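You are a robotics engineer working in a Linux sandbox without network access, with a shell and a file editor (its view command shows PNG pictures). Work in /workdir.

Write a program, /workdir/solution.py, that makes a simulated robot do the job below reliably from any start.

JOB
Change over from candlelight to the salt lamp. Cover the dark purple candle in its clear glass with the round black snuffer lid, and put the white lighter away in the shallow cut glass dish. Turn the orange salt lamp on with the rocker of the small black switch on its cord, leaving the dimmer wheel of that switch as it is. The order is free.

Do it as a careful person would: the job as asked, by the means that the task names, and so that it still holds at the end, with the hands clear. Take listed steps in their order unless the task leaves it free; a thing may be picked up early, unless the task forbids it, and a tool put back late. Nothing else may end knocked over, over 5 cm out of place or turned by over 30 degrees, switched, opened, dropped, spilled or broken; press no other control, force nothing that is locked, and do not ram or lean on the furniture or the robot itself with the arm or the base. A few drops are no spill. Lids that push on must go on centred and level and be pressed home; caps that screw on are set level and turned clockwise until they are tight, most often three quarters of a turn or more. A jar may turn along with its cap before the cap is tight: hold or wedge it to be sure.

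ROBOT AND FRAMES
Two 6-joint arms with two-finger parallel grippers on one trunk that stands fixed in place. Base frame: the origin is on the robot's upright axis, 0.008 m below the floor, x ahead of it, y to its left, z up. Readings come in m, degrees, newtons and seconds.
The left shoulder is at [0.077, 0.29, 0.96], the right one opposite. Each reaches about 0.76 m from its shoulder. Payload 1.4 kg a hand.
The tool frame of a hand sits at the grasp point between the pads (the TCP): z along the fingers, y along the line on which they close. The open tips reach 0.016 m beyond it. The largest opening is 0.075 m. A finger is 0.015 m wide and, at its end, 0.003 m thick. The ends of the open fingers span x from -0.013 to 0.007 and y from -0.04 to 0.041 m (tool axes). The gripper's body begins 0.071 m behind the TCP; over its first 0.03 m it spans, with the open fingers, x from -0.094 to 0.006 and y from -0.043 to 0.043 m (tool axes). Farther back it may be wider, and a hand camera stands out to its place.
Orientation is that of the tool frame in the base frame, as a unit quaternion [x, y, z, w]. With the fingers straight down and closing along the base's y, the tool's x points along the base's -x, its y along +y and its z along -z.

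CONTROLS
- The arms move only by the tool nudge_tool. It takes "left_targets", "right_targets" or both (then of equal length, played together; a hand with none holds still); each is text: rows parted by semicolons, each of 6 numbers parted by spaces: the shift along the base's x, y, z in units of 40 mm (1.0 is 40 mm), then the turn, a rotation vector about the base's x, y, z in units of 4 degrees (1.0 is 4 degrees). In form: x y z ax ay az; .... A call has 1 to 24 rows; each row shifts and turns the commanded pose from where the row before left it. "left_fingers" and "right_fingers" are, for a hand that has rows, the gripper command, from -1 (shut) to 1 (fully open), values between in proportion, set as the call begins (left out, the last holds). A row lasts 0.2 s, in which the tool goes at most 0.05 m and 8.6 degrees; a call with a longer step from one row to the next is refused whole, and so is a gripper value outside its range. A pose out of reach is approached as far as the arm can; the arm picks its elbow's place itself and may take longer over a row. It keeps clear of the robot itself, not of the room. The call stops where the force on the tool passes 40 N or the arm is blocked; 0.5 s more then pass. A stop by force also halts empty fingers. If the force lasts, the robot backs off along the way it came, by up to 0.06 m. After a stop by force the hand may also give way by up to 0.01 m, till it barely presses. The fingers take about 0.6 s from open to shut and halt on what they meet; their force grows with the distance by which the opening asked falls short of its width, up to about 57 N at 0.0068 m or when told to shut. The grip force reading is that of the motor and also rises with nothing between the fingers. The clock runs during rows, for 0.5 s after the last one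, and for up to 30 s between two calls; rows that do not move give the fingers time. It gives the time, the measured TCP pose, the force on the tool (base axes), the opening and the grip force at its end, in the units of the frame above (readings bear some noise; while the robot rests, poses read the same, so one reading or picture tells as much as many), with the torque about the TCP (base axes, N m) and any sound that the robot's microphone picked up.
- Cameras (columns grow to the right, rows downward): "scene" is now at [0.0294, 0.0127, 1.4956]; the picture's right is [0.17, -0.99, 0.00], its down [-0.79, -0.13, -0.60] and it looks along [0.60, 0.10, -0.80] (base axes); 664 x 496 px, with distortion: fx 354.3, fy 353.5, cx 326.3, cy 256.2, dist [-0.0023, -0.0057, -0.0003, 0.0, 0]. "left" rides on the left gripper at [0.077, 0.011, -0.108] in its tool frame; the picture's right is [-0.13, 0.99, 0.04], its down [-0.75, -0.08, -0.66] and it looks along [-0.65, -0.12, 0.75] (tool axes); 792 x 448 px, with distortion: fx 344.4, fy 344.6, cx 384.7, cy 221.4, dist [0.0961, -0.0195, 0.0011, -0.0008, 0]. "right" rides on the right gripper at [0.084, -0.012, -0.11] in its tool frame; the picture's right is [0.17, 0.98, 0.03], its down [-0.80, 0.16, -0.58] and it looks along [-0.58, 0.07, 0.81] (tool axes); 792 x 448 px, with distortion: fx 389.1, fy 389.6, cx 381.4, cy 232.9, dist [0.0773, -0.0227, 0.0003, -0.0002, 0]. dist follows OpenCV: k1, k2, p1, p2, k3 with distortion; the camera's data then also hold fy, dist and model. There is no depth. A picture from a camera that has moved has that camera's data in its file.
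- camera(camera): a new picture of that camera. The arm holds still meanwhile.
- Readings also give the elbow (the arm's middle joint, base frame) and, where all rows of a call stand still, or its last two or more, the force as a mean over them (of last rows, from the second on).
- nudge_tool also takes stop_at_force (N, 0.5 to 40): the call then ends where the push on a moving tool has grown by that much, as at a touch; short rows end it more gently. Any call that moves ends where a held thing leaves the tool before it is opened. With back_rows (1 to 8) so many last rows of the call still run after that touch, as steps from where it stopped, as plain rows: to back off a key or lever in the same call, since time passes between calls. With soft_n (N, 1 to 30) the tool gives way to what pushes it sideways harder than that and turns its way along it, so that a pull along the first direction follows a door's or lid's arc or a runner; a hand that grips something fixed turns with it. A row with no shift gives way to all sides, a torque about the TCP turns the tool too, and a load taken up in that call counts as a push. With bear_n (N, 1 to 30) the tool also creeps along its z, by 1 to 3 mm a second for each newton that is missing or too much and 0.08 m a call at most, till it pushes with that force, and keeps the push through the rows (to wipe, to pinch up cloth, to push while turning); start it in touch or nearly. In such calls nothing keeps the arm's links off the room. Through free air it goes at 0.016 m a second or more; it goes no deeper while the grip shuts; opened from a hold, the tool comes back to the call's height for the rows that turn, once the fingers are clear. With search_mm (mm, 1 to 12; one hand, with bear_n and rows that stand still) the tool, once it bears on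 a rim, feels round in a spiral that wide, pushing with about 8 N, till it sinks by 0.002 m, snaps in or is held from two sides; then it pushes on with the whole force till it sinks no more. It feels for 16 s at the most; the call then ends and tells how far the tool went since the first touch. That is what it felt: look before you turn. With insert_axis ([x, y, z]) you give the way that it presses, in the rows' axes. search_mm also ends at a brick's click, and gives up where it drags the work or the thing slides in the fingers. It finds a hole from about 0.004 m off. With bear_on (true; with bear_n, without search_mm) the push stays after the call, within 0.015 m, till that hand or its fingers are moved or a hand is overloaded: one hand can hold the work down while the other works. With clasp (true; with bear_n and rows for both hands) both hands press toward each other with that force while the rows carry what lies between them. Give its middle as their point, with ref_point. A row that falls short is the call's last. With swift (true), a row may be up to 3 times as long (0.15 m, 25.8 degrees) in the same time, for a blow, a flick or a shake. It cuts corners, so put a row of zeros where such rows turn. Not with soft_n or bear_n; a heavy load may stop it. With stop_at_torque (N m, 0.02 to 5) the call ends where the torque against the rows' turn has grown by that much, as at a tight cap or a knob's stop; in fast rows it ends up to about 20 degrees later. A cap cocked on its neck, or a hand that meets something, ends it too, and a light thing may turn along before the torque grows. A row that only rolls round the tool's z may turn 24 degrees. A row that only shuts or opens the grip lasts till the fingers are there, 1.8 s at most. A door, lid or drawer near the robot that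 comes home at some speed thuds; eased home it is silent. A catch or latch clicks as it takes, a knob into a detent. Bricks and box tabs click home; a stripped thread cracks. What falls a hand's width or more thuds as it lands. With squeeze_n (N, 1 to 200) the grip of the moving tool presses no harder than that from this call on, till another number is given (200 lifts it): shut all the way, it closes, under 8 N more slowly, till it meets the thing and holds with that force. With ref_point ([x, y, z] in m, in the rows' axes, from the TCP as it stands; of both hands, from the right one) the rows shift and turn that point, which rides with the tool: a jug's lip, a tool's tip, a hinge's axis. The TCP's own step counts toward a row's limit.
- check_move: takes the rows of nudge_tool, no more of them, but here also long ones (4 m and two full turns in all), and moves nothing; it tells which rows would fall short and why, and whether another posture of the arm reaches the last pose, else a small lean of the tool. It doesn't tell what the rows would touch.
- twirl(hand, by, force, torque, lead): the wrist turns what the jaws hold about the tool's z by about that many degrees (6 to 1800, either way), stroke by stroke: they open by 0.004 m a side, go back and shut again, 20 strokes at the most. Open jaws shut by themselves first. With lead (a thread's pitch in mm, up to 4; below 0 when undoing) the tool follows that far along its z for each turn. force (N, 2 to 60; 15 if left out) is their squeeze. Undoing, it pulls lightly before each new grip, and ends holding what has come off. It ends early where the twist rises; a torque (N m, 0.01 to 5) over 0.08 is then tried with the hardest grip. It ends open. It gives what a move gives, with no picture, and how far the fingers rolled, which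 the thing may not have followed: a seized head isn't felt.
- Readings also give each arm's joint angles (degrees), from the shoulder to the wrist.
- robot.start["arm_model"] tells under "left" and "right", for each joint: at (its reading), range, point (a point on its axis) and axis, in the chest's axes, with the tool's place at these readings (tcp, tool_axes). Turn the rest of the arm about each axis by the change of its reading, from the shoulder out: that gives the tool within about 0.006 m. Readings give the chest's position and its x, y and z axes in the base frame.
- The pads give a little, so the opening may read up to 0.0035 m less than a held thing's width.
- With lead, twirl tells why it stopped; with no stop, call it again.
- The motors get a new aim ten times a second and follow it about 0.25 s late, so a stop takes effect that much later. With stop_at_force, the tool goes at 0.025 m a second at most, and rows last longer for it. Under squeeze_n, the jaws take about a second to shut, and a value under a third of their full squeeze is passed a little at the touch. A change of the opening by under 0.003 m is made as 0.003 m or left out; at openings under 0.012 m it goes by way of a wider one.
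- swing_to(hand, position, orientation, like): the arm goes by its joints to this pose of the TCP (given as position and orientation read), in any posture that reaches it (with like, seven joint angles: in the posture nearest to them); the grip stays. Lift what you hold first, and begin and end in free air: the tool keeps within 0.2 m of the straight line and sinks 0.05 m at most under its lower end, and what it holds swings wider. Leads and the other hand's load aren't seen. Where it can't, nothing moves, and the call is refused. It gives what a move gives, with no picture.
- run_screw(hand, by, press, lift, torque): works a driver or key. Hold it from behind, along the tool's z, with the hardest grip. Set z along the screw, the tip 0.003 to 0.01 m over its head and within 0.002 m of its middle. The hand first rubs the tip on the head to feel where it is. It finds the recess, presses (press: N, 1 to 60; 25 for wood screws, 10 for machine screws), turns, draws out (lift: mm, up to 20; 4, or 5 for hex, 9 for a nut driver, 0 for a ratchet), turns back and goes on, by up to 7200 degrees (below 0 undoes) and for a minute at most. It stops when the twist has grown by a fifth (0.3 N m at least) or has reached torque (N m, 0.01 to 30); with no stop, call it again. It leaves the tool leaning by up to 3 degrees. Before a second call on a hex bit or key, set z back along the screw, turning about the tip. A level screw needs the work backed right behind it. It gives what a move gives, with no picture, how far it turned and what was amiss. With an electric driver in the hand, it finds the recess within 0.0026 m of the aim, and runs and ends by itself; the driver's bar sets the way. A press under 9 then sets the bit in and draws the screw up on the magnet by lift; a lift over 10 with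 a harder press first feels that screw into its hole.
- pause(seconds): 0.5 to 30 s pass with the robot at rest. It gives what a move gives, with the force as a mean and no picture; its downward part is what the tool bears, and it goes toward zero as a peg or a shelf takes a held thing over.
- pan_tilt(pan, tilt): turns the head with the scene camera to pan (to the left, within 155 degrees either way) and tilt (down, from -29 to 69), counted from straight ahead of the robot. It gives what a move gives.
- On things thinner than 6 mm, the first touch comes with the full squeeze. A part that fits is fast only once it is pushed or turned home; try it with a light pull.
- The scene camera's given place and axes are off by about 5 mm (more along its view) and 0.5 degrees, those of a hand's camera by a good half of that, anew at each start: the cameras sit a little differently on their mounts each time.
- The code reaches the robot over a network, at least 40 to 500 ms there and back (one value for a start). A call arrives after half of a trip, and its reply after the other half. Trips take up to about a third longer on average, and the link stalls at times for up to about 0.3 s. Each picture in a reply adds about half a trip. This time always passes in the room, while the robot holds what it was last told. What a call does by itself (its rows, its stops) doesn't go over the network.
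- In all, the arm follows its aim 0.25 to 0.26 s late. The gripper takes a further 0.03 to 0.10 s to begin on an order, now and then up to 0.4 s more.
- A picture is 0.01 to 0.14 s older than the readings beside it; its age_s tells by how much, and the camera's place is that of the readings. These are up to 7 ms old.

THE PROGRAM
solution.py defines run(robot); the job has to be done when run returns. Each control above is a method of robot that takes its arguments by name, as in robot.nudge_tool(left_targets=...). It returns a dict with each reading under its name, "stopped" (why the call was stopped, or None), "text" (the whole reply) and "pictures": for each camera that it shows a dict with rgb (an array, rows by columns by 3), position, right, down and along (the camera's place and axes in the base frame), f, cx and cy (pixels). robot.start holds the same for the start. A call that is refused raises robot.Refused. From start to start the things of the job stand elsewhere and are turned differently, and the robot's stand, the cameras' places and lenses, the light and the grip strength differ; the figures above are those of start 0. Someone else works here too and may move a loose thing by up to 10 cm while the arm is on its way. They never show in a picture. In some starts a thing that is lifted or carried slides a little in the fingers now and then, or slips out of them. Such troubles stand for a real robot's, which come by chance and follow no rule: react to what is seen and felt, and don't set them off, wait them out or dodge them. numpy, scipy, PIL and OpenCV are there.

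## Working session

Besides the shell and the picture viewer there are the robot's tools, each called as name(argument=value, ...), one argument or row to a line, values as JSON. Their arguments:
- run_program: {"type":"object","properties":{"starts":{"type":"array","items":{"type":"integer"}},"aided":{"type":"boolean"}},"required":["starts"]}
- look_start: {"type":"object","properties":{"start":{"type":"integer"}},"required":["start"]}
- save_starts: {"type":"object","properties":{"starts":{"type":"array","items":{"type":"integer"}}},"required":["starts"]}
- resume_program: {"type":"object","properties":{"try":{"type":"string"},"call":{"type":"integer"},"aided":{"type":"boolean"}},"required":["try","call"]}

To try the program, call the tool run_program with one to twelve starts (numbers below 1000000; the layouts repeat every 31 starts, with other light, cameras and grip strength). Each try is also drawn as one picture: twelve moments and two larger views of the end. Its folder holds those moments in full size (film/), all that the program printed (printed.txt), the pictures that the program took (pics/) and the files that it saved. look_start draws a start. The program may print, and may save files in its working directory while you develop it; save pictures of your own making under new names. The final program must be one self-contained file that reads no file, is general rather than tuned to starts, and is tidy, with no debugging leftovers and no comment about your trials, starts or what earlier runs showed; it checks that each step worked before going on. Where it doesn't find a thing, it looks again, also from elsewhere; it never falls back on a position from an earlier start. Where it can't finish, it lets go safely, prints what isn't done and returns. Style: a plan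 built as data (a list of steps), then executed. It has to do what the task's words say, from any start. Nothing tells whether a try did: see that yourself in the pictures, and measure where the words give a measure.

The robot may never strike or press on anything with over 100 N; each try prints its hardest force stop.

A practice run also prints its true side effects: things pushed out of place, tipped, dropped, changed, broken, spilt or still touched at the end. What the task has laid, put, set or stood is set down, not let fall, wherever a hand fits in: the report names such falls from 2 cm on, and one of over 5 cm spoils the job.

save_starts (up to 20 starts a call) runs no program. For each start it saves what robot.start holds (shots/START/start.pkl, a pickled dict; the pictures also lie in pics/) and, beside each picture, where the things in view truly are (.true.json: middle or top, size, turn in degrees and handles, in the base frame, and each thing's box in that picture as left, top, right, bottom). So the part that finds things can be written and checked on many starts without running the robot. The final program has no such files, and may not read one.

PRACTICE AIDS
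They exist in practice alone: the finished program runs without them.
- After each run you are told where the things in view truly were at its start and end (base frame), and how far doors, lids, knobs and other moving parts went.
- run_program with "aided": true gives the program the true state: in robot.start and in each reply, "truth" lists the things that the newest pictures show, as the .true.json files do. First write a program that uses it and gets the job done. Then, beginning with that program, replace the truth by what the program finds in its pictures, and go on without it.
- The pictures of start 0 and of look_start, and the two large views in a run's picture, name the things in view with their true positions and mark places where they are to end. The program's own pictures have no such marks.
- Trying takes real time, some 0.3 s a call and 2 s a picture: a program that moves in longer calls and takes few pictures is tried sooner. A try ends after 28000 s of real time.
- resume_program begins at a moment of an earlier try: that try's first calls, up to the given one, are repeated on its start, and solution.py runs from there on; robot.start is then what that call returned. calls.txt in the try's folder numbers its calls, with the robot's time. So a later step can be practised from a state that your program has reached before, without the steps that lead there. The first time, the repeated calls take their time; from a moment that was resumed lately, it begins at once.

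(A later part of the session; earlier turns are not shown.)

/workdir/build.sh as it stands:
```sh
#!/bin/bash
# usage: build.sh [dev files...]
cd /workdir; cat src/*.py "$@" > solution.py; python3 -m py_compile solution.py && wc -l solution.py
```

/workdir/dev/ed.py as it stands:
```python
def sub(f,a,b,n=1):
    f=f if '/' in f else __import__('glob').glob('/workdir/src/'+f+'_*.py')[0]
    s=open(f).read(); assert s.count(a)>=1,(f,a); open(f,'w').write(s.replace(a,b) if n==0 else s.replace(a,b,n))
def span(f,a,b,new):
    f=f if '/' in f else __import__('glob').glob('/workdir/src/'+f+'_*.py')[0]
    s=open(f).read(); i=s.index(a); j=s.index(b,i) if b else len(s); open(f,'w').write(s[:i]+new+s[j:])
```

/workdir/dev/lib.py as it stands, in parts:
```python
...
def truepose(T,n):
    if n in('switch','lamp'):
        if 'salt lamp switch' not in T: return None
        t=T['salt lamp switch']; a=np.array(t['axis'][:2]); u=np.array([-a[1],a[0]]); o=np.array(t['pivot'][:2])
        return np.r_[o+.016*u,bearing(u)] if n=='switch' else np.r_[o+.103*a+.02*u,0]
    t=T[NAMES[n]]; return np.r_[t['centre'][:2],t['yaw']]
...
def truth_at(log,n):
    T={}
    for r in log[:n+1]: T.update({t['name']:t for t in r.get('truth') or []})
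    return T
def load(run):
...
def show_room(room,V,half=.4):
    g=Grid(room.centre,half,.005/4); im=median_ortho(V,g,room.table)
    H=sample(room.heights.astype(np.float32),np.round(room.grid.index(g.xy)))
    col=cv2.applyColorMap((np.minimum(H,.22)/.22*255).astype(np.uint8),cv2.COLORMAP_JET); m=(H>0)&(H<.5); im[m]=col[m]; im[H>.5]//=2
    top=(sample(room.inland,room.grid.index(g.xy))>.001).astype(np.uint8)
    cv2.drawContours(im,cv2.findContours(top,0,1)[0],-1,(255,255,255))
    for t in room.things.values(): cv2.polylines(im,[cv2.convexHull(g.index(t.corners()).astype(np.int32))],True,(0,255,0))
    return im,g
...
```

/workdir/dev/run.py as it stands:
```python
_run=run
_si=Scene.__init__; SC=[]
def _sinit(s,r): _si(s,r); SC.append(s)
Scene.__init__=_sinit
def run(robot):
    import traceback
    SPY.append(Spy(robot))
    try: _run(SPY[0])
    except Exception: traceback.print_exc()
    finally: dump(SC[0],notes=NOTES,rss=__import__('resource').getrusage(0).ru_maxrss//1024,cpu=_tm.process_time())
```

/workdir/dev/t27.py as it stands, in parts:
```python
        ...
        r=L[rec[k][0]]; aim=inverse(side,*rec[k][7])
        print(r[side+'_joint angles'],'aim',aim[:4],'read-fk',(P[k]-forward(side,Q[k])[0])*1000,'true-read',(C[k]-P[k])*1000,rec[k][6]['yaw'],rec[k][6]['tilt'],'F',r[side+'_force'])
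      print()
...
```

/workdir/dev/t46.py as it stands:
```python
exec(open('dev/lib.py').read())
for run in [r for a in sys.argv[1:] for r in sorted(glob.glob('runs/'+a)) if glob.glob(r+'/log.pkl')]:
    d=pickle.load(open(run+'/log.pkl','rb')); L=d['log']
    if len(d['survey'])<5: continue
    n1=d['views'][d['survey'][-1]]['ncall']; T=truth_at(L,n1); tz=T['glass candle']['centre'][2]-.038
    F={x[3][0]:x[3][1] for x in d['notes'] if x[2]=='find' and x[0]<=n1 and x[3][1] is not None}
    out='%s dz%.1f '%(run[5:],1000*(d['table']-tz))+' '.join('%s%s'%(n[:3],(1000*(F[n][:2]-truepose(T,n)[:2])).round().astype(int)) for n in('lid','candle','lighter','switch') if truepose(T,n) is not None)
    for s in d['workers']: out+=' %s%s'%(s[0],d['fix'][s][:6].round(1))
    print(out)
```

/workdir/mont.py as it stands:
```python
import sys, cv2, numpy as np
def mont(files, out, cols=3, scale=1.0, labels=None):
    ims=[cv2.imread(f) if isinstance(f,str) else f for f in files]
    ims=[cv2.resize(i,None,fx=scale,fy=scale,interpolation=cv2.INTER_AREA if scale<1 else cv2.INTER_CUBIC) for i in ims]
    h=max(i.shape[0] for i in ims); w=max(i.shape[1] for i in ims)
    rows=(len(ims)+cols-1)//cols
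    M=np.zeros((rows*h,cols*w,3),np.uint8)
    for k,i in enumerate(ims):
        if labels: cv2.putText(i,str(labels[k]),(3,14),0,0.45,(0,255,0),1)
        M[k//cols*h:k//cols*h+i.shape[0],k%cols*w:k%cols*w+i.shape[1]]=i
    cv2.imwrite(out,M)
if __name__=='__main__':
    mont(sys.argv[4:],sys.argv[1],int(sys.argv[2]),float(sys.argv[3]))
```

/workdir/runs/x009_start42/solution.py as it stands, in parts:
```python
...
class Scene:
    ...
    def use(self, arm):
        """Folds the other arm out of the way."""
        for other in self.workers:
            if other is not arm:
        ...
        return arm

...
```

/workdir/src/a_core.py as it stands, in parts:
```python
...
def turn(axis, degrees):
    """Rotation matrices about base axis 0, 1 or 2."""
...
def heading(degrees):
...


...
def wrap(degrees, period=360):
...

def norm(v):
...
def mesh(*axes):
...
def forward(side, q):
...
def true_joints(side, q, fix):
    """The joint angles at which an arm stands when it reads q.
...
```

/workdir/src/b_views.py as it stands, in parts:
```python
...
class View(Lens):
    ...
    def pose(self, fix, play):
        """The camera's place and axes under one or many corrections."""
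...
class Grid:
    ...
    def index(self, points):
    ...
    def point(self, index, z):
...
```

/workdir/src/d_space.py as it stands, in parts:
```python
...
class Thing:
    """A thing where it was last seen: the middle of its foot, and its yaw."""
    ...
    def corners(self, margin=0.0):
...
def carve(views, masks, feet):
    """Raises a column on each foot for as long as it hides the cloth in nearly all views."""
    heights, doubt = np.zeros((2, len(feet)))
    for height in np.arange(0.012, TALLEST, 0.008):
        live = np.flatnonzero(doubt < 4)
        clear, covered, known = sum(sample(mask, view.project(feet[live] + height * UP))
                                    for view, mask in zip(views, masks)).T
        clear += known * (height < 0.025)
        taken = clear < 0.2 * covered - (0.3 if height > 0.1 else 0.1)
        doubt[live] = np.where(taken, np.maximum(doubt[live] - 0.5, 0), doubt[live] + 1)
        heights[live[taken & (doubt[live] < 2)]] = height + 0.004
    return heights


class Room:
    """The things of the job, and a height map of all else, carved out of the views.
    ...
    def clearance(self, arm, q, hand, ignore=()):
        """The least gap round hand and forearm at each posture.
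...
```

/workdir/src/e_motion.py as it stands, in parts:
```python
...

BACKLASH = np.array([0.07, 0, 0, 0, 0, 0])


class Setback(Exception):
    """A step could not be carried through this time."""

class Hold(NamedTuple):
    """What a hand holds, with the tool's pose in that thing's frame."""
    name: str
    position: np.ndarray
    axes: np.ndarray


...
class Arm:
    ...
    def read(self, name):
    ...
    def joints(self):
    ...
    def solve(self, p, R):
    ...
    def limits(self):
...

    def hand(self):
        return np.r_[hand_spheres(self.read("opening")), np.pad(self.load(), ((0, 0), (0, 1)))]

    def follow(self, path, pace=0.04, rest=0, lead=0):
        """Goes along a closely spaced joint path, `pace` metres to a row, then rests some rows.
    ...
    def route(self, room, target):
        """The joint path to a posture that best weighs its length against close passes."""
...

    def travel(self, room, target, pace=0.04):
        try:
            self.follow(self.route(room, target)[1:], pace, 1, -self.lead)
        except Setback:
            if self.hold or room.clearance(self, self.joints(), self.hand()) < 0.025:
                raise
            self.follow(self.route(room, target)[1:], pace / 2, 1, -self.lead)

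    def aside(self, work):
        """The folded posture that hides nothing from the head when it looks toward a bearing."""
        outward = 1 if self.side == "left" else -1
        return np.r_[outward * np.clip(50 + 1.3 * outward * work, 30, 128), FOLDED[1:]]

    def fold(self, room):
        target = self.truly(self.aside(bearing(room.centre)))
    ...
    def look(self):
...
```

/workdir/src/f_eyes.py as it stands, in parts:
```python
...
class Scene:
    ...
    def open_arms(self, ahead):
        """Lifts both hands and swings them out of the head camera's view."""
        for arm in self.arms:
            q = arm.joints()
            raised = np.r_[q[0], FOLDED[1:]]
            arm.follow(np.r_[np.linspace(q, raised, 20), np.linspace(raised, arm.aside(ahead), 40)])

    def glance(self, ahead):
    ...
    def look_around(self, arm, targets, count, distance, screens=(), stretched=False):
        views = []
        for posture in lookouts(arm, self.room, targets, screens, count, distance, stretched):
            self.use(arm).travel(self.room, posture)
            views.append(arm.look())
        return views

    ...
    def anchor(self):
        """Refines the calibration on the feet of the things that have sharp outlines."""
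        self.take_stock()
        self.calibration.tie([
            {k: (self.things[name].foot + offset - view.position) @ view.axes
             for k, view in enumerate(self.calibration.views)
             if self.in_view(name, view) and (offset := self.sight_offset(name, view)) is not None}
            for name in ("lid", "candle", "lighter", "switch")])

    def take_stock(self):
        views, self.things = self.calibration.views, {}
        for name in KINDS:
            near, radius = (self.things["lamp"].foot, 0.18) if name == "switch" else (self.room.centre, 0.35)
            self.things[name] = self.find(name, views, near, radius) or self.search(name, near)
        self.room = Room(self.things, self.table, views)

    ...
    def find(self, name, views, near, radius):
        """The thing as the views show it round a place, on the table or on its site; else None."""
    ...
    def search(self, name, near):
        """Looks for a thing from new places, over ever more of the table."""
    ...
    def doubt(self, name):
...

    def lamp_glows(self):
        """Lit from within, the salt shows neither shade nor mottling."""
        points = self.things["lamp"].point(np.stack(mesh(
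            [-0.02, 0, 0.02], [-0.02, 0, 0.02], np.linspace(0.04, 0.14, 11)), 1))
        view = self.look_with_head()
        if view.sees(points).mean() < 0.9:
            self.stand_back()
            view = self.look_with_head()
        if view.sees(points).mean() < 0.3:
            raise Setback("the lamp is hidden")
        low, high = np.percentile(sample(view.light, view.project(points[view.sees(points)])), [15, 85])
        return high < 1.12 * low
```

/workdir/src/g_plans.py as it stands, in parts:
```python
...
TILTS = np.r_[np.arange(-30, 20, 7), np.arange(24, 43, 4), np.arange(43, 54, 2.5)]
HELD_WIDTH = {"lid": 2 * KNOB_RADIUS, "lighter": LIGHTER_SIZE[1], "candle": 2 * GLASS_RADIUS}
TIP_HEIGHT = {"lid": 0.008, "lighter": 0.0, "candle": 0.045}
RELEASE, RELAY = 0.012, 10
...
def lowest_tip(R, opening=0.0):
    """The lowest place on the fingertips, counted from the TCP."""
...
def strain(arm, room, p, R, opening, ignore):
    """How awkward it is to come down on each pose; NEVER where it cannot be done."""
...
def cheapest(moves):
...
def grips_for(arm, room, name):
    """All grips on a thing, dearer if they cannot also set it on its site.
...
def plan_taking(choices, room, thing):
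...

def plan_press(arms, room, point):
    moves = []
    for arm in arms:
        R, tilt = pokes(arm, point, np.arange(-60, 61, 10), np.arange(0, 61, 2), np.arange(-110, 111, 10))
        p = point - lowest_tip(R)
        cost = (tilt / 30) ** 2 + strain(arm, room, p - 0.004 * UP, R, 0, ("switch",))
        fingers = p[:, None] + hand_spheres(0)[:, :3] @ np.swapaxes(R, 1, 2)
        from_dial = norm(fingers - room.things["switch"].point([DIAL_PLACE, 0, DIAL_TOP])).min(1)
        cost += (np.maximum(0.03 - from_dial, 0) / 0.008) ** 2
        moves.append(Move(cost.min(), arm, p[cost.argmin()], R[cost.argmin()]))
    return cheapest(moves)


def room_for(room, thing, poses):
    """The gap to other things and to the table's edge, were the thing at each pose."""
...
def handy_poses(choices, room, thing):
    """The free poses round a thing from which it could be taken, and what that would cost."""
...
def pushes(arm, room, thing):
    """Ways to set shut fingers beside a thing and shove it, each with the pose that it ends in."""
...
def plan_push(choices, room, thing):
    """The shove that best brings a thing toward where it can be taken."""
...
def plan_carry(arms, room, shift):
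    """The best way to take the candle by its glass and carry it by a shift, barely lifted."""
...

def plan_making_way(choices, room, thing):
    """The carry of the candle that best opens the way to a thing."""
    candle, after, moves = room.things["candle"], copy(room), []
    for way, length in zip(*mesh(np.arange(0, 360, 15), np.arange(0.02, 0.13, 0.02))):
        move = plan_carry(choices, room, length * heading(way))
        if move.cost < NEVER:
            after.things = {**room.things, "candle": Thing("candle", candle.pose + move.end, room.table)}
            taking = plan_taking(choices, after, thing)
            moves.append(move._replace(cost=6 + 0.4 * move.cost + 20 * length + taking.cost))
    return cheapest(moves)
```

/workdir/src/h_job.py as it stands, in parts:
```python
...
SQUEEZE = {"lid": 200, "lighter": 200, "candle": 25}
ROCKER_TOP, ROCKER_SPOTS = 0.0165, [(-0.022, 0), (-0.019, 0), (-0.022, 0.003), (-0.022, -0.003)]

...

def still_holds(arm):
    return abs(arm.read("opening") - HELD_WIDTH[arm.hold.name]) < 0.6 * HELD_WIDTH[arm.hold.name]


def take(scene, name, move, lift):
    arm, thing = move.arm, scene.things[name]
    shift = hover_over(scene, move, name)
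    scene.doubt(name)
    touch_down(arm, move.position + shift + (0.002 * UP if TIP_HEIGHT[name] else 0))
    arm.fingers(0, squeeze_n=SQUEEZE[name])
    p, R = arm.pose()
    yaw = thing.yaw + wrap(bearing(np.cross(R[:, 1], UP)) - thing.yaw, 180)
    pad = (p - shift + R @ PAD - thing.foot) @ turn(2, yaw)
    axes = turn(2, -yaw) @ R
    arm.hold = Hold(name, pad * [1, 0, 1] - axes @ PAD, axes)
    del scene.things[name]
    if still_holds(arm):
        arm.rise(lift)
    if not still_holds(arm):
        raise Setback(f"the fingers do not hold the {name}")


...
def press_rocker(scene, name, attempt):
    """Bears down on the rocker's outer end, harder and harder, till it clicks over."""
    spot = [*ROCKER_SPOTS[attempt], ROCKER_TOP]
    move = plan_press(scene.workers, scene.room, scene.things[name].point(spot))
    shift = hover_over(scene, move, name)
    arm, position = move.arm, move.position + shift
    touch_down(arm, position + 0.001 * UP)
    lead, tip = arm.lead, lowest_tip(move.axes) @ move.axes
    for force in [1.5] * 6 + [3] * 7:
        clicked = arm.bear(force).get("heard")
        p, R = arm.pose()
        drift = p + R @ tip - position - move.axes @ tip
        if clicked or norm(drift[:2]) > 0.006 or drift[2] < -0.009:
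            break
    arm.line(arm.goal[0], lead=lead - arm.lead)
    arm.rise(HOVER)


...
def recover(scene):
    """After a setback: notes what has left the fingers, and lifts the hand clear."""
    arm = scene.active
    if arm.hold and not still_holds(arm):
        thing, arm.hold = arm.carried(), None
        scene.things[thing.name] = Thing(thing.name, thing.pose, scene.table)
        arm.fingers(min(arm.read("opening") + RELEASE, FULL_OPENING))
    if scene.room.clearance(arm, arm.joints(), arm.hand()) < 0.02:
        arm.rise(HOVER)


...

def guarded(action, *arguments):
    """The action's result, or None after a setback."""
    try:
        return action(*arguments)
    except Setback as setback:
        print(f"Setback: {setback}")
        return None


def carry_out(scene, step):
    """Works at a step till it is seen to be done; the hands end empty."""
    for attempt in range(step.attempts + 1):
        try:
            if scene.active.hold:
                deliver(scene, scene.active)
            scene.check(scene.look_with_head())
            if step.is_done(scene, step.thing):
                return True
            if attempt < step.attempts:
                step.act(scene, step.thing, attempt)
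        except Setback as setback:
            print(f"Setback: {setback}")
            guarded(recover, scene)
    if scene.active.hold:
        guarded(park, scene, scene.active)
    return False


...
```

resume_program(
  try="033_start166",
  call=22,
)

```text
start 166: the program ran to its end; ended at 52 s after 4 calls; force stops 0; side effects: none; picture: runs/034_start166/film.png
truly, at the start (base frame, m): candle snuffer lid middle [0.411, 0.214, 0.77], turned 113.0 degrees; glass candle middle [0.476, 0.136, 0.795], turned -61.0 degrees; lighter middle [0.604, 0.135, 0.763], turned 39.0 degrees; cut glass dish middle [0.548, 0.246, 0.768], turned -140.0 degrees; salt lamp switch middle [0.657, -0.059, 0.772], turned to -12.0 degrees (shut -12.0, open 12.0); lipstick cap middle [0.357, 0.341, 0.807], turned -129.0 degrees; lipstick cap middle [0.418, 0.3, 0.807], turned -139.0 degrees; lipstick middle [0.357, 0.341, 0.79], turned -129.0 degrees; lipstick middle [0.418, 0.3, 0.79], turned -139.0 degrees; lipstick cap middle [0.446, 0.335, 0.807], turned -94.0 degrees; lipstick middle [0.446, 0.335, 0.79], turned -94.0 degrees; palette lid middle [0.523, 0.39, 0.768], turned to -0.0 degrees (shut 0.0, open 135.0); eyeshadow palette middle [0.523, 0.39, 0.761], turned -73.0 degrees; eyeshadow pot lid middle [0.597, 0.339, 0.777], turned -139.0 degrees; eyeshadow pot middle [0.597, 0.339, 0.768], turned -139.0 degrees; dimmer dial middle [0.637, -0.036, 0.776], turned to 120.0 degrees (shut -120.0, open 120.0)
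truly, at the end (base frame, m): candle snuffer lid middle [0.411, 0.214, 0.77], turned 113.0 degrees; glass candle middle [0.476, 0.136, 0.795], turned -61.0 degrees; lighter middle [0.604, 0.135, 0.763], turned 39.0 degrees; cut glass dish middle [0.548, 0.246, 0.768], turned -140.0 degrees; salt lamp switch middle [0.657, -0.059, 0.772], turned to -12.0 degrees (shut -12.0, open 12.0); lipstick cap middle [0.357, 0.341, 0.807], turned -129.0 degrees; lipstick middle [0.357, 0.341, 0.79], turned -129.0 degrees; lipstick cap middle [0.418, 0.3, 0.807], turned -139.0 degrees; lipstick cap middle [0.446, 0.335, 0.807], turned -94.0 degrees; lipstick middle [0.418, 0.3, 0.79], turned -139.0 degrees; lipstick middle [0.446, 0.335, 0.79], turned -94.0 degrees; dimmer dial middle [0.637, -0.036, 0.776], turned to 120.0 degrees (shut -120.0, open 120.0); cord switch middle [0.647, -0.047, 0.764], turned 131.0 degrees; salt lamp middle [0.733, 0.006, 0.854], turned 131.0 degrees
truly, parts that move: salt lamp switch turns from -12 (shut) to 12 (open) degrees: -12 at the start, -12 to -12 on the way, -12 at the end; palette lid turns from 0 (shut) to 135 (open) degrees: -0 at the start, -0 to -0 on the way, -0 at the end; dimmer dial turns from -120 (shut) to 120 (open) degrees: 120 at the start, 120 to 120 on the way, 120 at the end; lighter button slides from 0 (shut) to 4 (open) mm: -0 at the start, -0 to -0 on the way, -0 at the end
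[-43.6, -9.6, 0.0, 102.1, 78.0, 91.4, -2.6] [0.2149, -0.4556, 1.0256] stopped in row 3 (right hand): the arm was blocked; the commanded pose is now the measured one
[-35.8, -8.3, 0.0, 99.2, 79.6, 93.9, -8.4] [0.2315, -0.4457, 1.0342] stopped in row 3 (right hand): the arm was blocked; the commanded pose is now the measured one
[-24.6, -5.4, 0.0, 95.0, 81.3, 97.8, -14.2] [0.2601, -0.4285, 1.0438] None
[31.7, 14.9, 0.0, 68.8, 76.3, 116.9, -52.7] [0.431, -0.1962, 1.0979] None
```

```bash
cd /workdir && python3 - <<'E'
exec(open('/workdir/dev/ed.py').read())
span('e','    def travel(self','    def aside','''    def travel(self, room, target, pace=0.04):
        """Goes to a posture; straight, if no room is known yet.

        In free air, a stop only means that the joints were slow to follow."""
        for tries_left in reversed(range(8)):
            path = self.route(room, target) if room else np.linspace(self.joints(), target, 40)
            try:
                return self.follow(path[1:], pace, 1, -self.lead)
            except Setback:
                hemmed_in = room and room.clearance(self, self.joints(), self.hand()) < 0.02
                if hemmed_in or self.has_lost_hold() or not tries_left:
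                    raise

''')
sub('e','''    def hand(self):''','''    def has_lost_hold(self):
        return bool(self.hold) and abs(self.read("opening") / HELD_WIDTH[self.hold.name] - 1) > 0.6

    def hand(self):''')
sub('g','''HELD_WIDTH = {"lid": 2 * KNOB_RADIUS, "lighter": LIGHTER_SIZE[1], "candle": 2 * GLASS_RADIUS}
''','')
sub('e','''0, 0, 0, 0, 0])

''','''0, 0, 0, 0, 0])
HELD_WIDTH = {"lid": 2 * KNOB_RADIUS, "lighter": LIGHTER_SIZE[1], "candle": 2 * GLASS_RADIUS}

''')
span('h','def still_holds','def take','')
sub('h','if still_holds(arm):','if not arm.has_lost_hold():')
sub('h','if arm.hold and not still_holds(arm):','if arm.has_lost_hold():')
sub('h','not still_holds(arm)','arm.has_lost_hold()',0)
sub('f','''            q = arm.joints()
            raised = np.r_[q[0], FOLDED[1:]]
            arm.follow(np.r_[np.linspace(q, raised, 20), np.linspace(raised, arm.aside(ahead), 40)])
''','''            arm.travel(None, np.r_[arm.joints()[0], FOLDED[1:]])
            arm.travel(None, arm.aside(ahead))
''')
exec(open('/workdir/dev/lib.py').read())
d=pickle.load(open('runs/033_start154/log.pkl','rb'))
for n in d['notes']:
    if 151<=n[0]<=232 and n[2] in('follow','plan_press'):
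        if n[2]=='follow':
            if n[3][1][2]<.80: print(n[0],n[3][1][2],n[3][2],n[3][3][1:4],d['log'][n[0]].get('heard') or '')
        else: print(n[3]['q'])
    if 151<=n[0]<=232 and n[2]=='sight_offset' and n[3][0]=='switch': print(n[1],n[3])
E
```

```text
[ 2. 78. 45.  0. -7. 74.]
50 ('switch', array([-0.2, -1.9,  1.1]))
161 0.7972 [ 1.7 -0.3  3.1] [ 0.6  0.5 -0.4] 
162 0.7972 [ 2.  -0.9 -0.1] [1.4 1.  1.5] 
163 0.7972 [ 1.4 -1.8 -1.6] [2.2 1.5 3.4] 
164 0.7972 [ 1.  -1.7 -2.8] [3.  2.  5.3] 
165 0.7972 [-0.8 -3.9 -6.9] [3.8 2.6 7.2] 
166 0.7972 [-1.6 -3.6 -8. ] [4.6 3.1 9.1] 
167 0.7972 [ 1.5 -3.7 -3.5] [1.4 1.  1.5] 
[ 3. 77. 46. -1. -7. 74.]
54 ('switch', array([ 0.4,  1.4, -0.6]))
180 0.7955 [ 2.2 -0.1  4.1] [ 0.4  1.  -1. ] 
181 0.7955 [ 3.6 -0.2  2.8] [1.2 1.5 0.9] 
185 0.7955 [-0.8  0.9  3.6] [-0.2  0.9 -0.5] 
186 0.7955 [0.2 0.7 2.7] [0.6 1.4 1.4] 
187 0.7955 [0.4 1.5 1.1] [1.4 1.9 3.3] 
188 0.7955 [-0.2  0.9  0.5] [2.2 2.4 5.2] 
189 0.7955 [-0.7 -0.  -0.5] [3.  3.  7.1] 
190 0.7955 [-1.6  0.2 -2. ] [3.8 3.5 9. ] 
191 0.7955 [-2.7  0.6 -3.5] [ 4.6  4.  10.9] 
192 0.7955 [-3.5  0.8 -4.1] [ 5.4  4.5 12.8] 
193 0.7955 [0.1 1.4 2.5] [0.6 1.4 1.4] 
[ 2. 77. 46.  1. -6. 84.]
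58 ('switch', array([ 0.7, -0.7,  1.2]))
205 0.7969 [ 0.8 -1.2  2.5] [-0.2  1.5 -1.3] 
206 0.7969 [ 1.4 -1.2  1. ] [0.6 2.  0.6] 
207 0.7969 [-0.7 -2.1 -4.3] [1.4 2.5 2.5] 
208 0.7969 [-1.1 -2.2 -5.7] [2.2 3.  4.4] 
209 0.7969 [-1.2 -2.8 -6.8] [3.  3.6 6.3] 
210 0.7969 [-2.1 -3.  -7.8] [3.8 4.1 8.2] 
211 0.7969 [-3.4 -2.6 -9.3] [ 4.6  4.6 10.1] 
212 0.7969 [-1.  -3.  -3.1] [-0.2  1.5 -1.3] 
[ 3. 79. 42.  1. -7. 74.]
62 ('switch', array([ 0.3,  1.9, -1.1]))
225 0.795 [ 3.8 -0.6 11.3] [-0.6  1.5 -1.5] 
226 0.795 [ 1.6 -1.6  2.4] [0.2 2.  0.4] 
227 0.795 [ 1.1 -2.1  1.2] [1.  2.5 2.3] 
228 0.795 [ 1.2 -2.3 -0.4] [1.8 3.1 4.2] 
229 0.795 [ 0.7 -2.3 -1.3] [2.6 3.6 6.1] 
230 0.795 [-0.3 -2.  -5.2] [3.4 4.1 8. ] click
231 0.795 [ 1.4 -1.7 -0.7] [0.2 2.  0.4] 
```

```bash
cd /workdir && python3 dev/t53.py 033_start154:switch:16,17,50,54 033_start140:switch:16,17,34,35 && cp tmp.png tmp_a.png; cat > dev/t56.py <<'E'
exec(open('dev/lib.py').read())
# press attempts: tip track in the true switch frame (mm)
for run in [r for a in sys.argv[1:] for r in sorted(glob.glob('runs/'+a)) if glob.glob(r+'/log.pkl')]:
    d=pickle.load(open(run+'/log.pkl','rb')); L=d['log']; N=d['notes']
    for k,n in enumerate(N):
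        if n[2]!='plan_press' or n[3]=='NONE': continue
        T=truth_at(L,len(L)); tz=T['cord switch']['centre'][2]-.007; sw=Thing('switch',truepose(T,'switch'),tz); s='left' if n[3]['side']=='l' else 'right'
        out=[]; prev=None
        for m in N[k+1:]:
            if m[2]=='lamp_glows': break
            if m[2]=='follow':
                if prev is not None and abs(m[3][1]-prev).max()<1e-4:
                    j,sg=np.array(L[m[0]][s+'_joint angles']),1 if s=='right' else -1
                    q=np.array([sg*j[0],j[1],j[3],j[4],sg*(90-j[5]),sg*j[6]]); p,R=forward(s,true_joints(s,q,d['fix'][s]))
                    out.append('%s%s'%(((p+lowest_tip(R)-sw.foot)@turn(2,sw.yaw)*1000).round().astype(int),'C' if L[m[0]].get('heard') else ''))
                prev=m[3][1]
        print(run[5:],'t%d r%d'%(n[3]['tilt'],n[3]['q'][5]),'dir',(R[:,2]@turn(2,sw.yaw)).round(1)[:2] if out else '',len(out)-1,' '.join((out[:1]+out[1:-1][-3:])).replace('  ',' '))
E
python3 dev/t56.py '03*'
```

```text
030_start15 t32 r96 dir [-0.4 -0.4] 5 [-19  2 15] [-18  2 14] [-20  2 12] [-19  3 10]C
030_start18 t46 r65 dir [-0.6 -0.4] 4 [-21 -1 15] [-21  0 14] [-21  0 14] [-21  2 10]C
030_start24 t50 r55 dir [-0.6 -0.5] 3 [-18  5 11] [-19  5 10] [-20  5  7]C
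031_start126 t50 r65 dir [-0.6 -0.5] 3 [-20  2 12] [-20  3 12] [-19  3  9]C
031_start130 t48 r74 dir [-0.7 -0.3] 7 [-20  2 13] [-19  2  9] [-19  4  6] [-18  4  4]C
031_start136 t44 r66 dir [-0.5 -0.4] 4 [-19  5 11] [-19  5 11] [-19  6  9] [-20  5  6]C
031_start138 t46 r85 dir [-0.5 -0.5] 6 [-23 -1 17] [-23  0 14] [-22  0 12] [-22  2  8]C
032_start129 t50 r95 dir [-0.5 -0.6] 4 [-22  5 66] [-16  1 11] [-16  1 10] [-17  2  7]C
032_start132 t50 r105 dir [-0.6 -0.5] 8 [-18  4 12] [-17  7  7] [-17  7  7] [-22 15 -1]C
032_start140 t38 r96 dir [-0.4 -0.4] 5 [-17  1 12] [-17  2 11] [-17  2 10] [-17  2  7]C
032_start144 t32 r75 dir [-0.5 -0.1] 3 [-23 -2 18] [-24 -2 18] [-23 -1 15]C
032_start150 t50 r-36 dir  -1 
032_start150 t50 r-36 dir [-0.4 -0.7] 7 [-11  7  7] [-10 11  2] [-10 12  1] [-8 13 -1]
032_start150 t50 r-36 dir [-0.4 -0.7] 5 [-19  8  9] [-18  9  7] [-18 10  5] [-16 13  2]
032_start150 t50 r-36 dir [-0.4 -0.7] 5 [-15  8  8] [-13 10  3] [-14 11  3] [-14 12  2]
032_start150 t50 r-36 dir [-0.4 -0.7] 6 [-11  9  5] [-9 11 3] [-11 12  2] [-11 12  1]
032_start150 t50 r-36 dir [-0.4 -0.7] 4 [-13  5  9] [-11  4  8] [-10  2  7] [-5 0 5]
032_start150 t50 r-36 dir [-0.4 -0.6] 5 [-16  9  7] [-14 12  3] [-15 12  3] [-16 19 -3]
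032_start150 t50 r-36 dir [-0.4 -0.6] 6 [-13  9  7] [-14 12  3] [-14 13  2] [-14 13  2]
033_start140 t38 r96 dir [-0.4 -0.4] 5 [-20 -1 17] [-20 -1 14] [-21 -1 13] [-21  0 10]C
033_start150 t52 r-36 dir [-0.4 -0.7] 3 [-20 -1 16] [-18 -3 14] [-15 -4 13]
033_start150 t52 r-44 dir [-0.3 -0.7] 3 [-14  0 15] [-13  0 13] [-8 -1 11]
033_start150 t42 r95 dir [-0.6 -0.3] 6 [-19  3 15] [-19  3 13] [-18  4 12] [-18  5  9]C
033_start154 t58 r74 dir [-0.7 -0.5] 5 [-28  3 20] [-28  5 16] [-28  8 12] [-27  8 11]
033_start154 t58 r74 dir [-0.6 -0.6] 8 [-22 -3 21] [-17  4 14] [-17  5 13] [-16  5 13]
033_start154 t56 r84 dir [-0.6 -0.5] 6 [-27  6 20] [-26  8 12] [-25  8 12] [-24  9 10]
033_start154 t58 r74 dir [-0.7 -0.5] 5 [-25 -3 20] [-25 -2 16] [-24 -2 15] [-25 -1 12]C
033_start158 t42 r66 dir [-0.5 -0.4] 4 [-24  3 16] [-23  3 15] [-23  3 14] [-24  4 11]C
```

View /workdir/tmp_a.png

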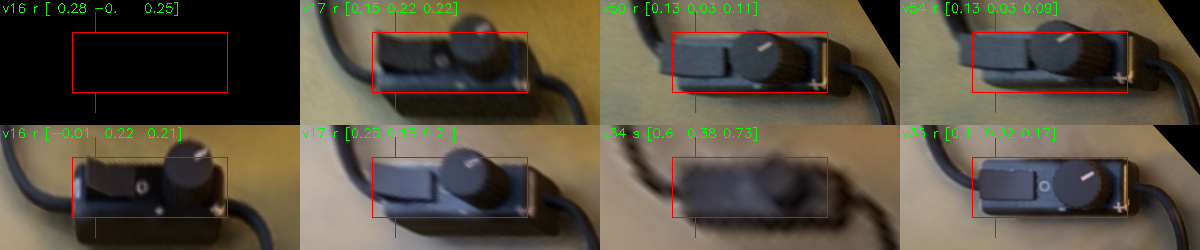

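```bash
cd /workdir && python3 - <<'E'
exec(open('/workdir/dev/ed.py').read())
sub('h','''ROCKER_TOP, ROCKER_SPOTS = 0.0165, [(-0.022, 0), (-0.019, 0), (-0.022, 0.003), (-0.022, -0.003)]''',
'''# Places to press, along the switch and beyond its middle: under load the fingertips creep back.
ROCKER_SPOTS = [(-0.023, 0.002), (-0.021, 0.0035), (-0.025, 0.002), (-0.022, 0)]
ROCKER_TOP = 0.0165''')
sub('h','''    spot = [*ROCKER_SPOTS[attempt], ROCKER_TOP]
    move = plan_press(scene.workers, scene.room, scene.things[name].point(spot))
''','''    switch, (along, beyond) = scene.things[name], ROCKER_SPOTS[attempt]
    far_side = np.sign(switch.foot @ heading(switch.yaw + 90))
    move = plan_press(scene.workers, scene.room, switch.point([along, far_side * beyond, ROCKER_TOP]))
''')
span('g','def plan_making_way',None,'''def plan_making_way(choices, room, thing):
    """The carry of the candle that best opens the way for taking or shoving a thing."""
    after, moves = copy(room), []
    after.things = dict(room.things)
    candle = after.things.pop("candle")
    shove = plan_push(choices, after, thing)
    for way, length in zip(*mesh(np.arange(0, 360, 15), np.arange(0.02, 0.13, 0.02))):
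        move = plan_carry(choices, room, length * heading(way))
        if move.cost < NEVER:
            after.things["candle"] = Thing("candle", candle.pose + move.end, room.table)
            then = plan_taking(choices, after, thing).cost
            if shove.cost < then:
                p, R = map(np.array, zip((shove.position, shove.axes), shove.end))
                then = min(then, shove.cost + 0.2 * strain(shove.arm, after, p, R, 0, (thing.name,)).max())
            if then < 0.2 * NEVER:
                moves.append(move._replace(cost=6 + 0.4 * move.cost + 20 * length + then))
    return cheapest(moves)


''')
E
cat >> dev/lib.py <<'E'
def at_call(run,n=None):
    """scene with the things as known when the first plan (or call n) was made"""
    sc=load('runs/'+run); N=sc.d['notes']; n0=min(x[0] for x in N if x[2].startswith('plan_'))
    th=lambda m:{x[3][0]:Thing(x[3][0],x[3][1][[0,1,3]],x[3][1][2],x[3][1][4]) for x in N if x[2]=='find' and x[0]<=m and x[3][1] is not None}
    sc.things=th(n0); sc.room=Room(sc.things,sc.table,sc.calibration.views); sc.things.update(th(n or n0)); return sc
E
cat > dev/p7.py <<'E'
exec(open('dev/lib.py').read())
for run in sys.argv[1:]:
    sc=at_call(run); room=sc.room; t=sc.things['lighter']; ch={a:grips_for(a,room,'lighter') for a in sc.workers}
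    for f in(plan_taking,plan_push,plan_making_way):
        t0=time.time(); m=f(ch,room,t); print(run,f.__name__,round(m.cost,1),m.arm and m.arm.side,None if m.end is None else m.end if f is plan_making_way else m.end[2]-t.pose,round(time.time()-t0))
    c=sc.things.pop('candle'); m=plan_push(ch,room,t); print(' no candle',round(m.cost,1),m.arm and (m.arm.side,m.end[2]-t.pose,m.arm.solve(m.position,m.axes).round()))
E
python3 dev/p7.py 033_start150 032_start150 033_start154
```

```text
033_start150 plan_taking 10000.9 left None 0
033_start150 plan_push 10000.0 None None 2
033_start150 plan_making_way 10000.0 None None 3
 no candle 20.9 ('right', array([ 0.0081, -0.012 , -3.6364]), array([ 25.,  82.,  43.,  -2.,  13., -79.]))
032_start150 plan_taking 10000.7 left None 0
032_start150 plan_push 20.8 right [ 0.0037 -0.0125  6.9464] 3
032_start150 plan_making_way 20.8 right [ 0.0566 -0.0566  0.    ] 6
 no candle 12.1 ('right', array([-0.0194, -0.0267, 49.1659]), array([21., 88., 33.,  1.,  0., 90.]))
033_start154 plan_taking 10000.5 left None 0
033_start154 plan_push 16.5 left [-0.0082 -0.0213 38.3025] 3
033_start154 plan_making_way 17.8 right [ 0.0424 -0.0424  0.    ] 6
 no candle 9.6 ('left', array([-0.0104, -0.0338, 31.4307]), array([-24.,  79.,  41.,   7.,  15., -71.]))
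```

```bash
cd /workdir && cat > dev/t33.py <<'E'
exec(open('dev/lib.py').read())
ims=[]
for run in sys.argv[1:]:
    sc=at_call(run); V=sc.calibration.views; room=sc.room; n0=min(x[0] for x in sc.d['notes'] if x[2].startswith('plan_'))
    room.centre=sc.things['lighter'].foot-[.04,0,0]; im,g=show_room(room,V,.25)
    for k,x in enumerate(x for x in sc.d['notes'] if x[2]=='find' and x[0]>n0 and x[3][0]=='lighter' and x[3][1] is not None):
        cv2.polylines(im,[cv2.convexHull(g.index(Thing('lighter',x[3][1][[0,1,3]],0).corners()).astype(np.int32))],True,(0,0,255))
    for b in ARM_BASE.values():
        for r in(.65,.7): cv2.circle(im,g.index(b).astype(int).tolist(),int(r/g.cell),(255,0,255))
    ims.append(cv2.flip(cv2.transpose(im),-1))
cv2.imwrite('tmp.png',np.hstack(ims))
E
sed -i "s/n1=d\['views'\]\[d\['survey'\]\[-1\]\]\['ncall'\]/n1=min(x[0] for x in d['notes'] if x[2].startswith('plan_'))/" dev/t46.py; python3 dev/t33.py 033_start150 033_start154; python3 dev/t46.py 033_start150
```

```text
033_start150 dz-1.8 lid[-1 -1] can[ 0 -1] lig[-1 -1] swi[-2  0] l[-0.2 -0.2 -0.6  2.3  1.6 -0.4] r[ 0.8  0.4 -0.1 -1.6  1.4 -2.1]
```

View /workdir/tmp.png

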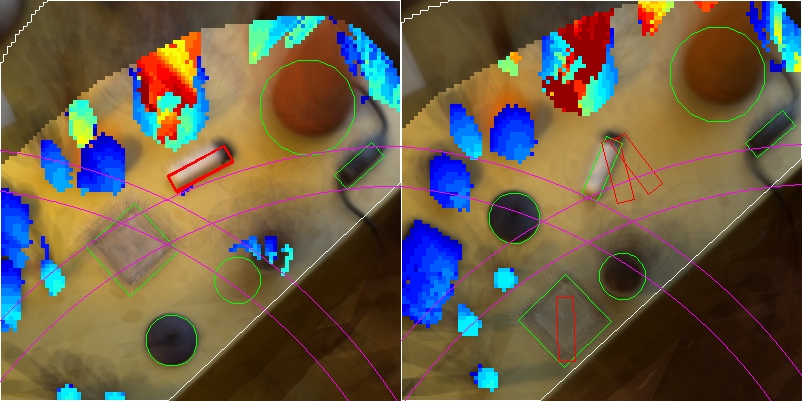

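```bash
cd /workdir && python3 - <<'E'
exec(open('/workdir/dev/ed.py').read())
sub('d','height < 0.025','height < 0.03')
sub('f','''            self.things[name] = self.find(name, views, near, radius) or self.search(name, near)
''','''            thing = self.find(name, views, near, radius)
            if not thing:
                # It may have been moved while the pictures were taken.
                thing = self.find(name, views[:len(views) // 2], near, radius) or self.search(name, near)
                self.doubt(name)
            self.things[name] = thing
''')
E
cat > dev/p8.py <<'E'
exec(open('dev/lib.py').read())
for run in sys.argv[1:]:
    sc=at_call(run); new=dict(sc.things); sc.take_stock(); print(sc.unsure); sc.things.update(new); room=sc.room; t=sc.things['lighter']; ch={a:grips_for(a,room,'lighter') for a in sc.workers}
    for k in range(6):
        t=sc.things['lighter']; ms=[f(ch,room,t) for f in(plan_taking,plan_push,plan_making_way)]; c=np.array([m.cost for m in ms]); b=np.argmin(c+[0,1+1.5*k,k]) if c[0]>AWKWARD else 0; m=ms[b]
        print(run,c.round(1),m.arm and m.arm.side,'take' if b==0 else m.end if b==2 else m.end[2]-t.pose,flush=True)
        if b==0: break
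        if b==1: sc.things['lighter']=Thing('lighter',m.end[2],sc.table)
        else: sc.things['candle']=Thing('candle',sc.things['candle'].pose+m.end,sc.table)
E
python3 dev/p8.py 033_start150; python3 dev/t49.py '03[02]*' | cut -c1-100 | grep -c lipst
```

```text
{'candle'}
033_start150 [10000.9    22.5 10000. ] right [-0.0084  0.0099 -6.9464]
033_start150 [10000.9    21.  10000. ] right [ 0.0022 -0.0128  6.9464]
033_start150 [10000.9    19.6 10000. ] right [-0.0084  0.0099 -6.9464]
033_start150 [10000.9    20.1 10000. ] right [-0.0022  0.0128  6.9464]
033_start150 [15.9 19.6 21.3] left take
0
```

```bash
cd /workdir && cat > dev/p9.py <<'E'
exec(open('dev/lib.py').read())
sc=at_call('033_start150'); new=dict(sc.things); sc.take_stock(); sc.things.update(new); room=sc.room; t=sc.things['lighter']; ch={a:grips_for(a,room,'lighter') for a in sc.workers}
print([round(plan_carry(ch,room,.06*heading(w)).cost,1) for w in range(0,360,30)],room_for(room,sc.things['candle'],sc.things['candle'].pose[None]))
c=sc.things.pop('candle')
goals,worth=handy_poses(ch,room,t)
for a in sc.workers:
    M=list(pushes(a,room,t)); R=[]
    for m in M:
        miss=goals-m.end[2]; left=np.hypot(norm(miss[:,:2]),.0005*wrap(miss[:,2],180)); R.append((m.cost+np.min(worth+200*left),m.cost,m.end[2]-t.pose,a.solve(m.position,m.axes).round()))
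    print(a.side,len(M),a.limits()[0])
    for r in sorted(R,key=lambda r:r[0])[:4]: print(round(r[0],1),round(r[1],1),*r[2:])
E
python3 dev/p9.py
```

```text
[np.float64(1.0), np.float64(1.1), 10000.0, 10000.0, 10000.0, 10000.0, 10000.0, 10000.0, 10000.0, 10000.0, 10000.0, np.float64(0.8)] [0.0191]
left 4 [-140.2402  -80.1543   23.      -83.6726  -78.4296 -115.3798]
19.6 5.0 [  0.0052   0.0052 -12.9844] [-29.  82.  35.  17.  -6.  96.]
20.0 5.2 [  0.0076   0.0022 -12.633 ] [-27.  85.  28.  23.  14. -94.]
20.2 5.2 [  0.0096  -0.001  -11.3559] [-27.  85.  28.  23.  14. -94.]
20.6 5.4 [ 0.0111 -0.0041 -9.1838] [-27.  85.  28.  23.  14. -94.]
right 42 [-139.2204  -79.5525   31.8379  -87.6032  -78.5918 -117.1251]
16.5 3.7 [ 0.0181 -0.0386 13.1599] [22. 80. 44.  1. -1. 70.]
16.7 3.7 [ 0.0037 -0.0125  6.9464] [22. 80. 44.  1. -1. 70.]
16.9 3.7 [ 0.0117 -0.0262  7.9912] [22. 80. 44.  1. -1. 70.]
17.1 3.5 [ 0.0072  0.0015 12.9844] [ 20.  76.  51.   5.   8. -97.]
```

```bash
cd /workdir && cat > dev/p9.py <<'E'
exec(open('dev/lib.py').read())
sc=at_call('033_start150'); new=dict(sc.things); sc.take_stock(); sc.things.update(new); room=sc.room; t=sc.things['lighter']
room.centre=t.foot-[.04,0,0]; im,g=show_room(room,sc.calibration.views,.2); cv2.imwrite('tmp.png',cv2.flip(cv2.transpose(im),-1))
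E
python3 dev/p9.py
```

```text
(no output)
```

View /workdir/tmp.png

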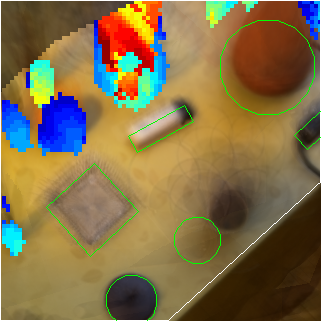

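```bash
cd /workdir && python3 - <<'E'
exec(open('/workdir/dev/ed.py').read())
sub('g','np.arange(0.02, 0.13, 0.02)','np.arange(0.02, 0.17, 0.02)')
sub('f','''            self.use(arm).travel(self.room, posture)
            views.append(arm.look())''','''            guarded(self.use(arm).travel, self.room, posture)
            views.append(arm.look())''')
span('h','def guarded','def carry_out','')
sub('e','''class Hold(''','''def guarded(action, *arguments):
    """The action's result, or None after a setback."""
    try:
        return action(*arguments)
    except Setback as setback:
        print(f"Setback: {setback}")
        return None


class Hold(''')
E
./build.sh dev/logger.py dev/run.py
```

```text
2015 solution.py
```

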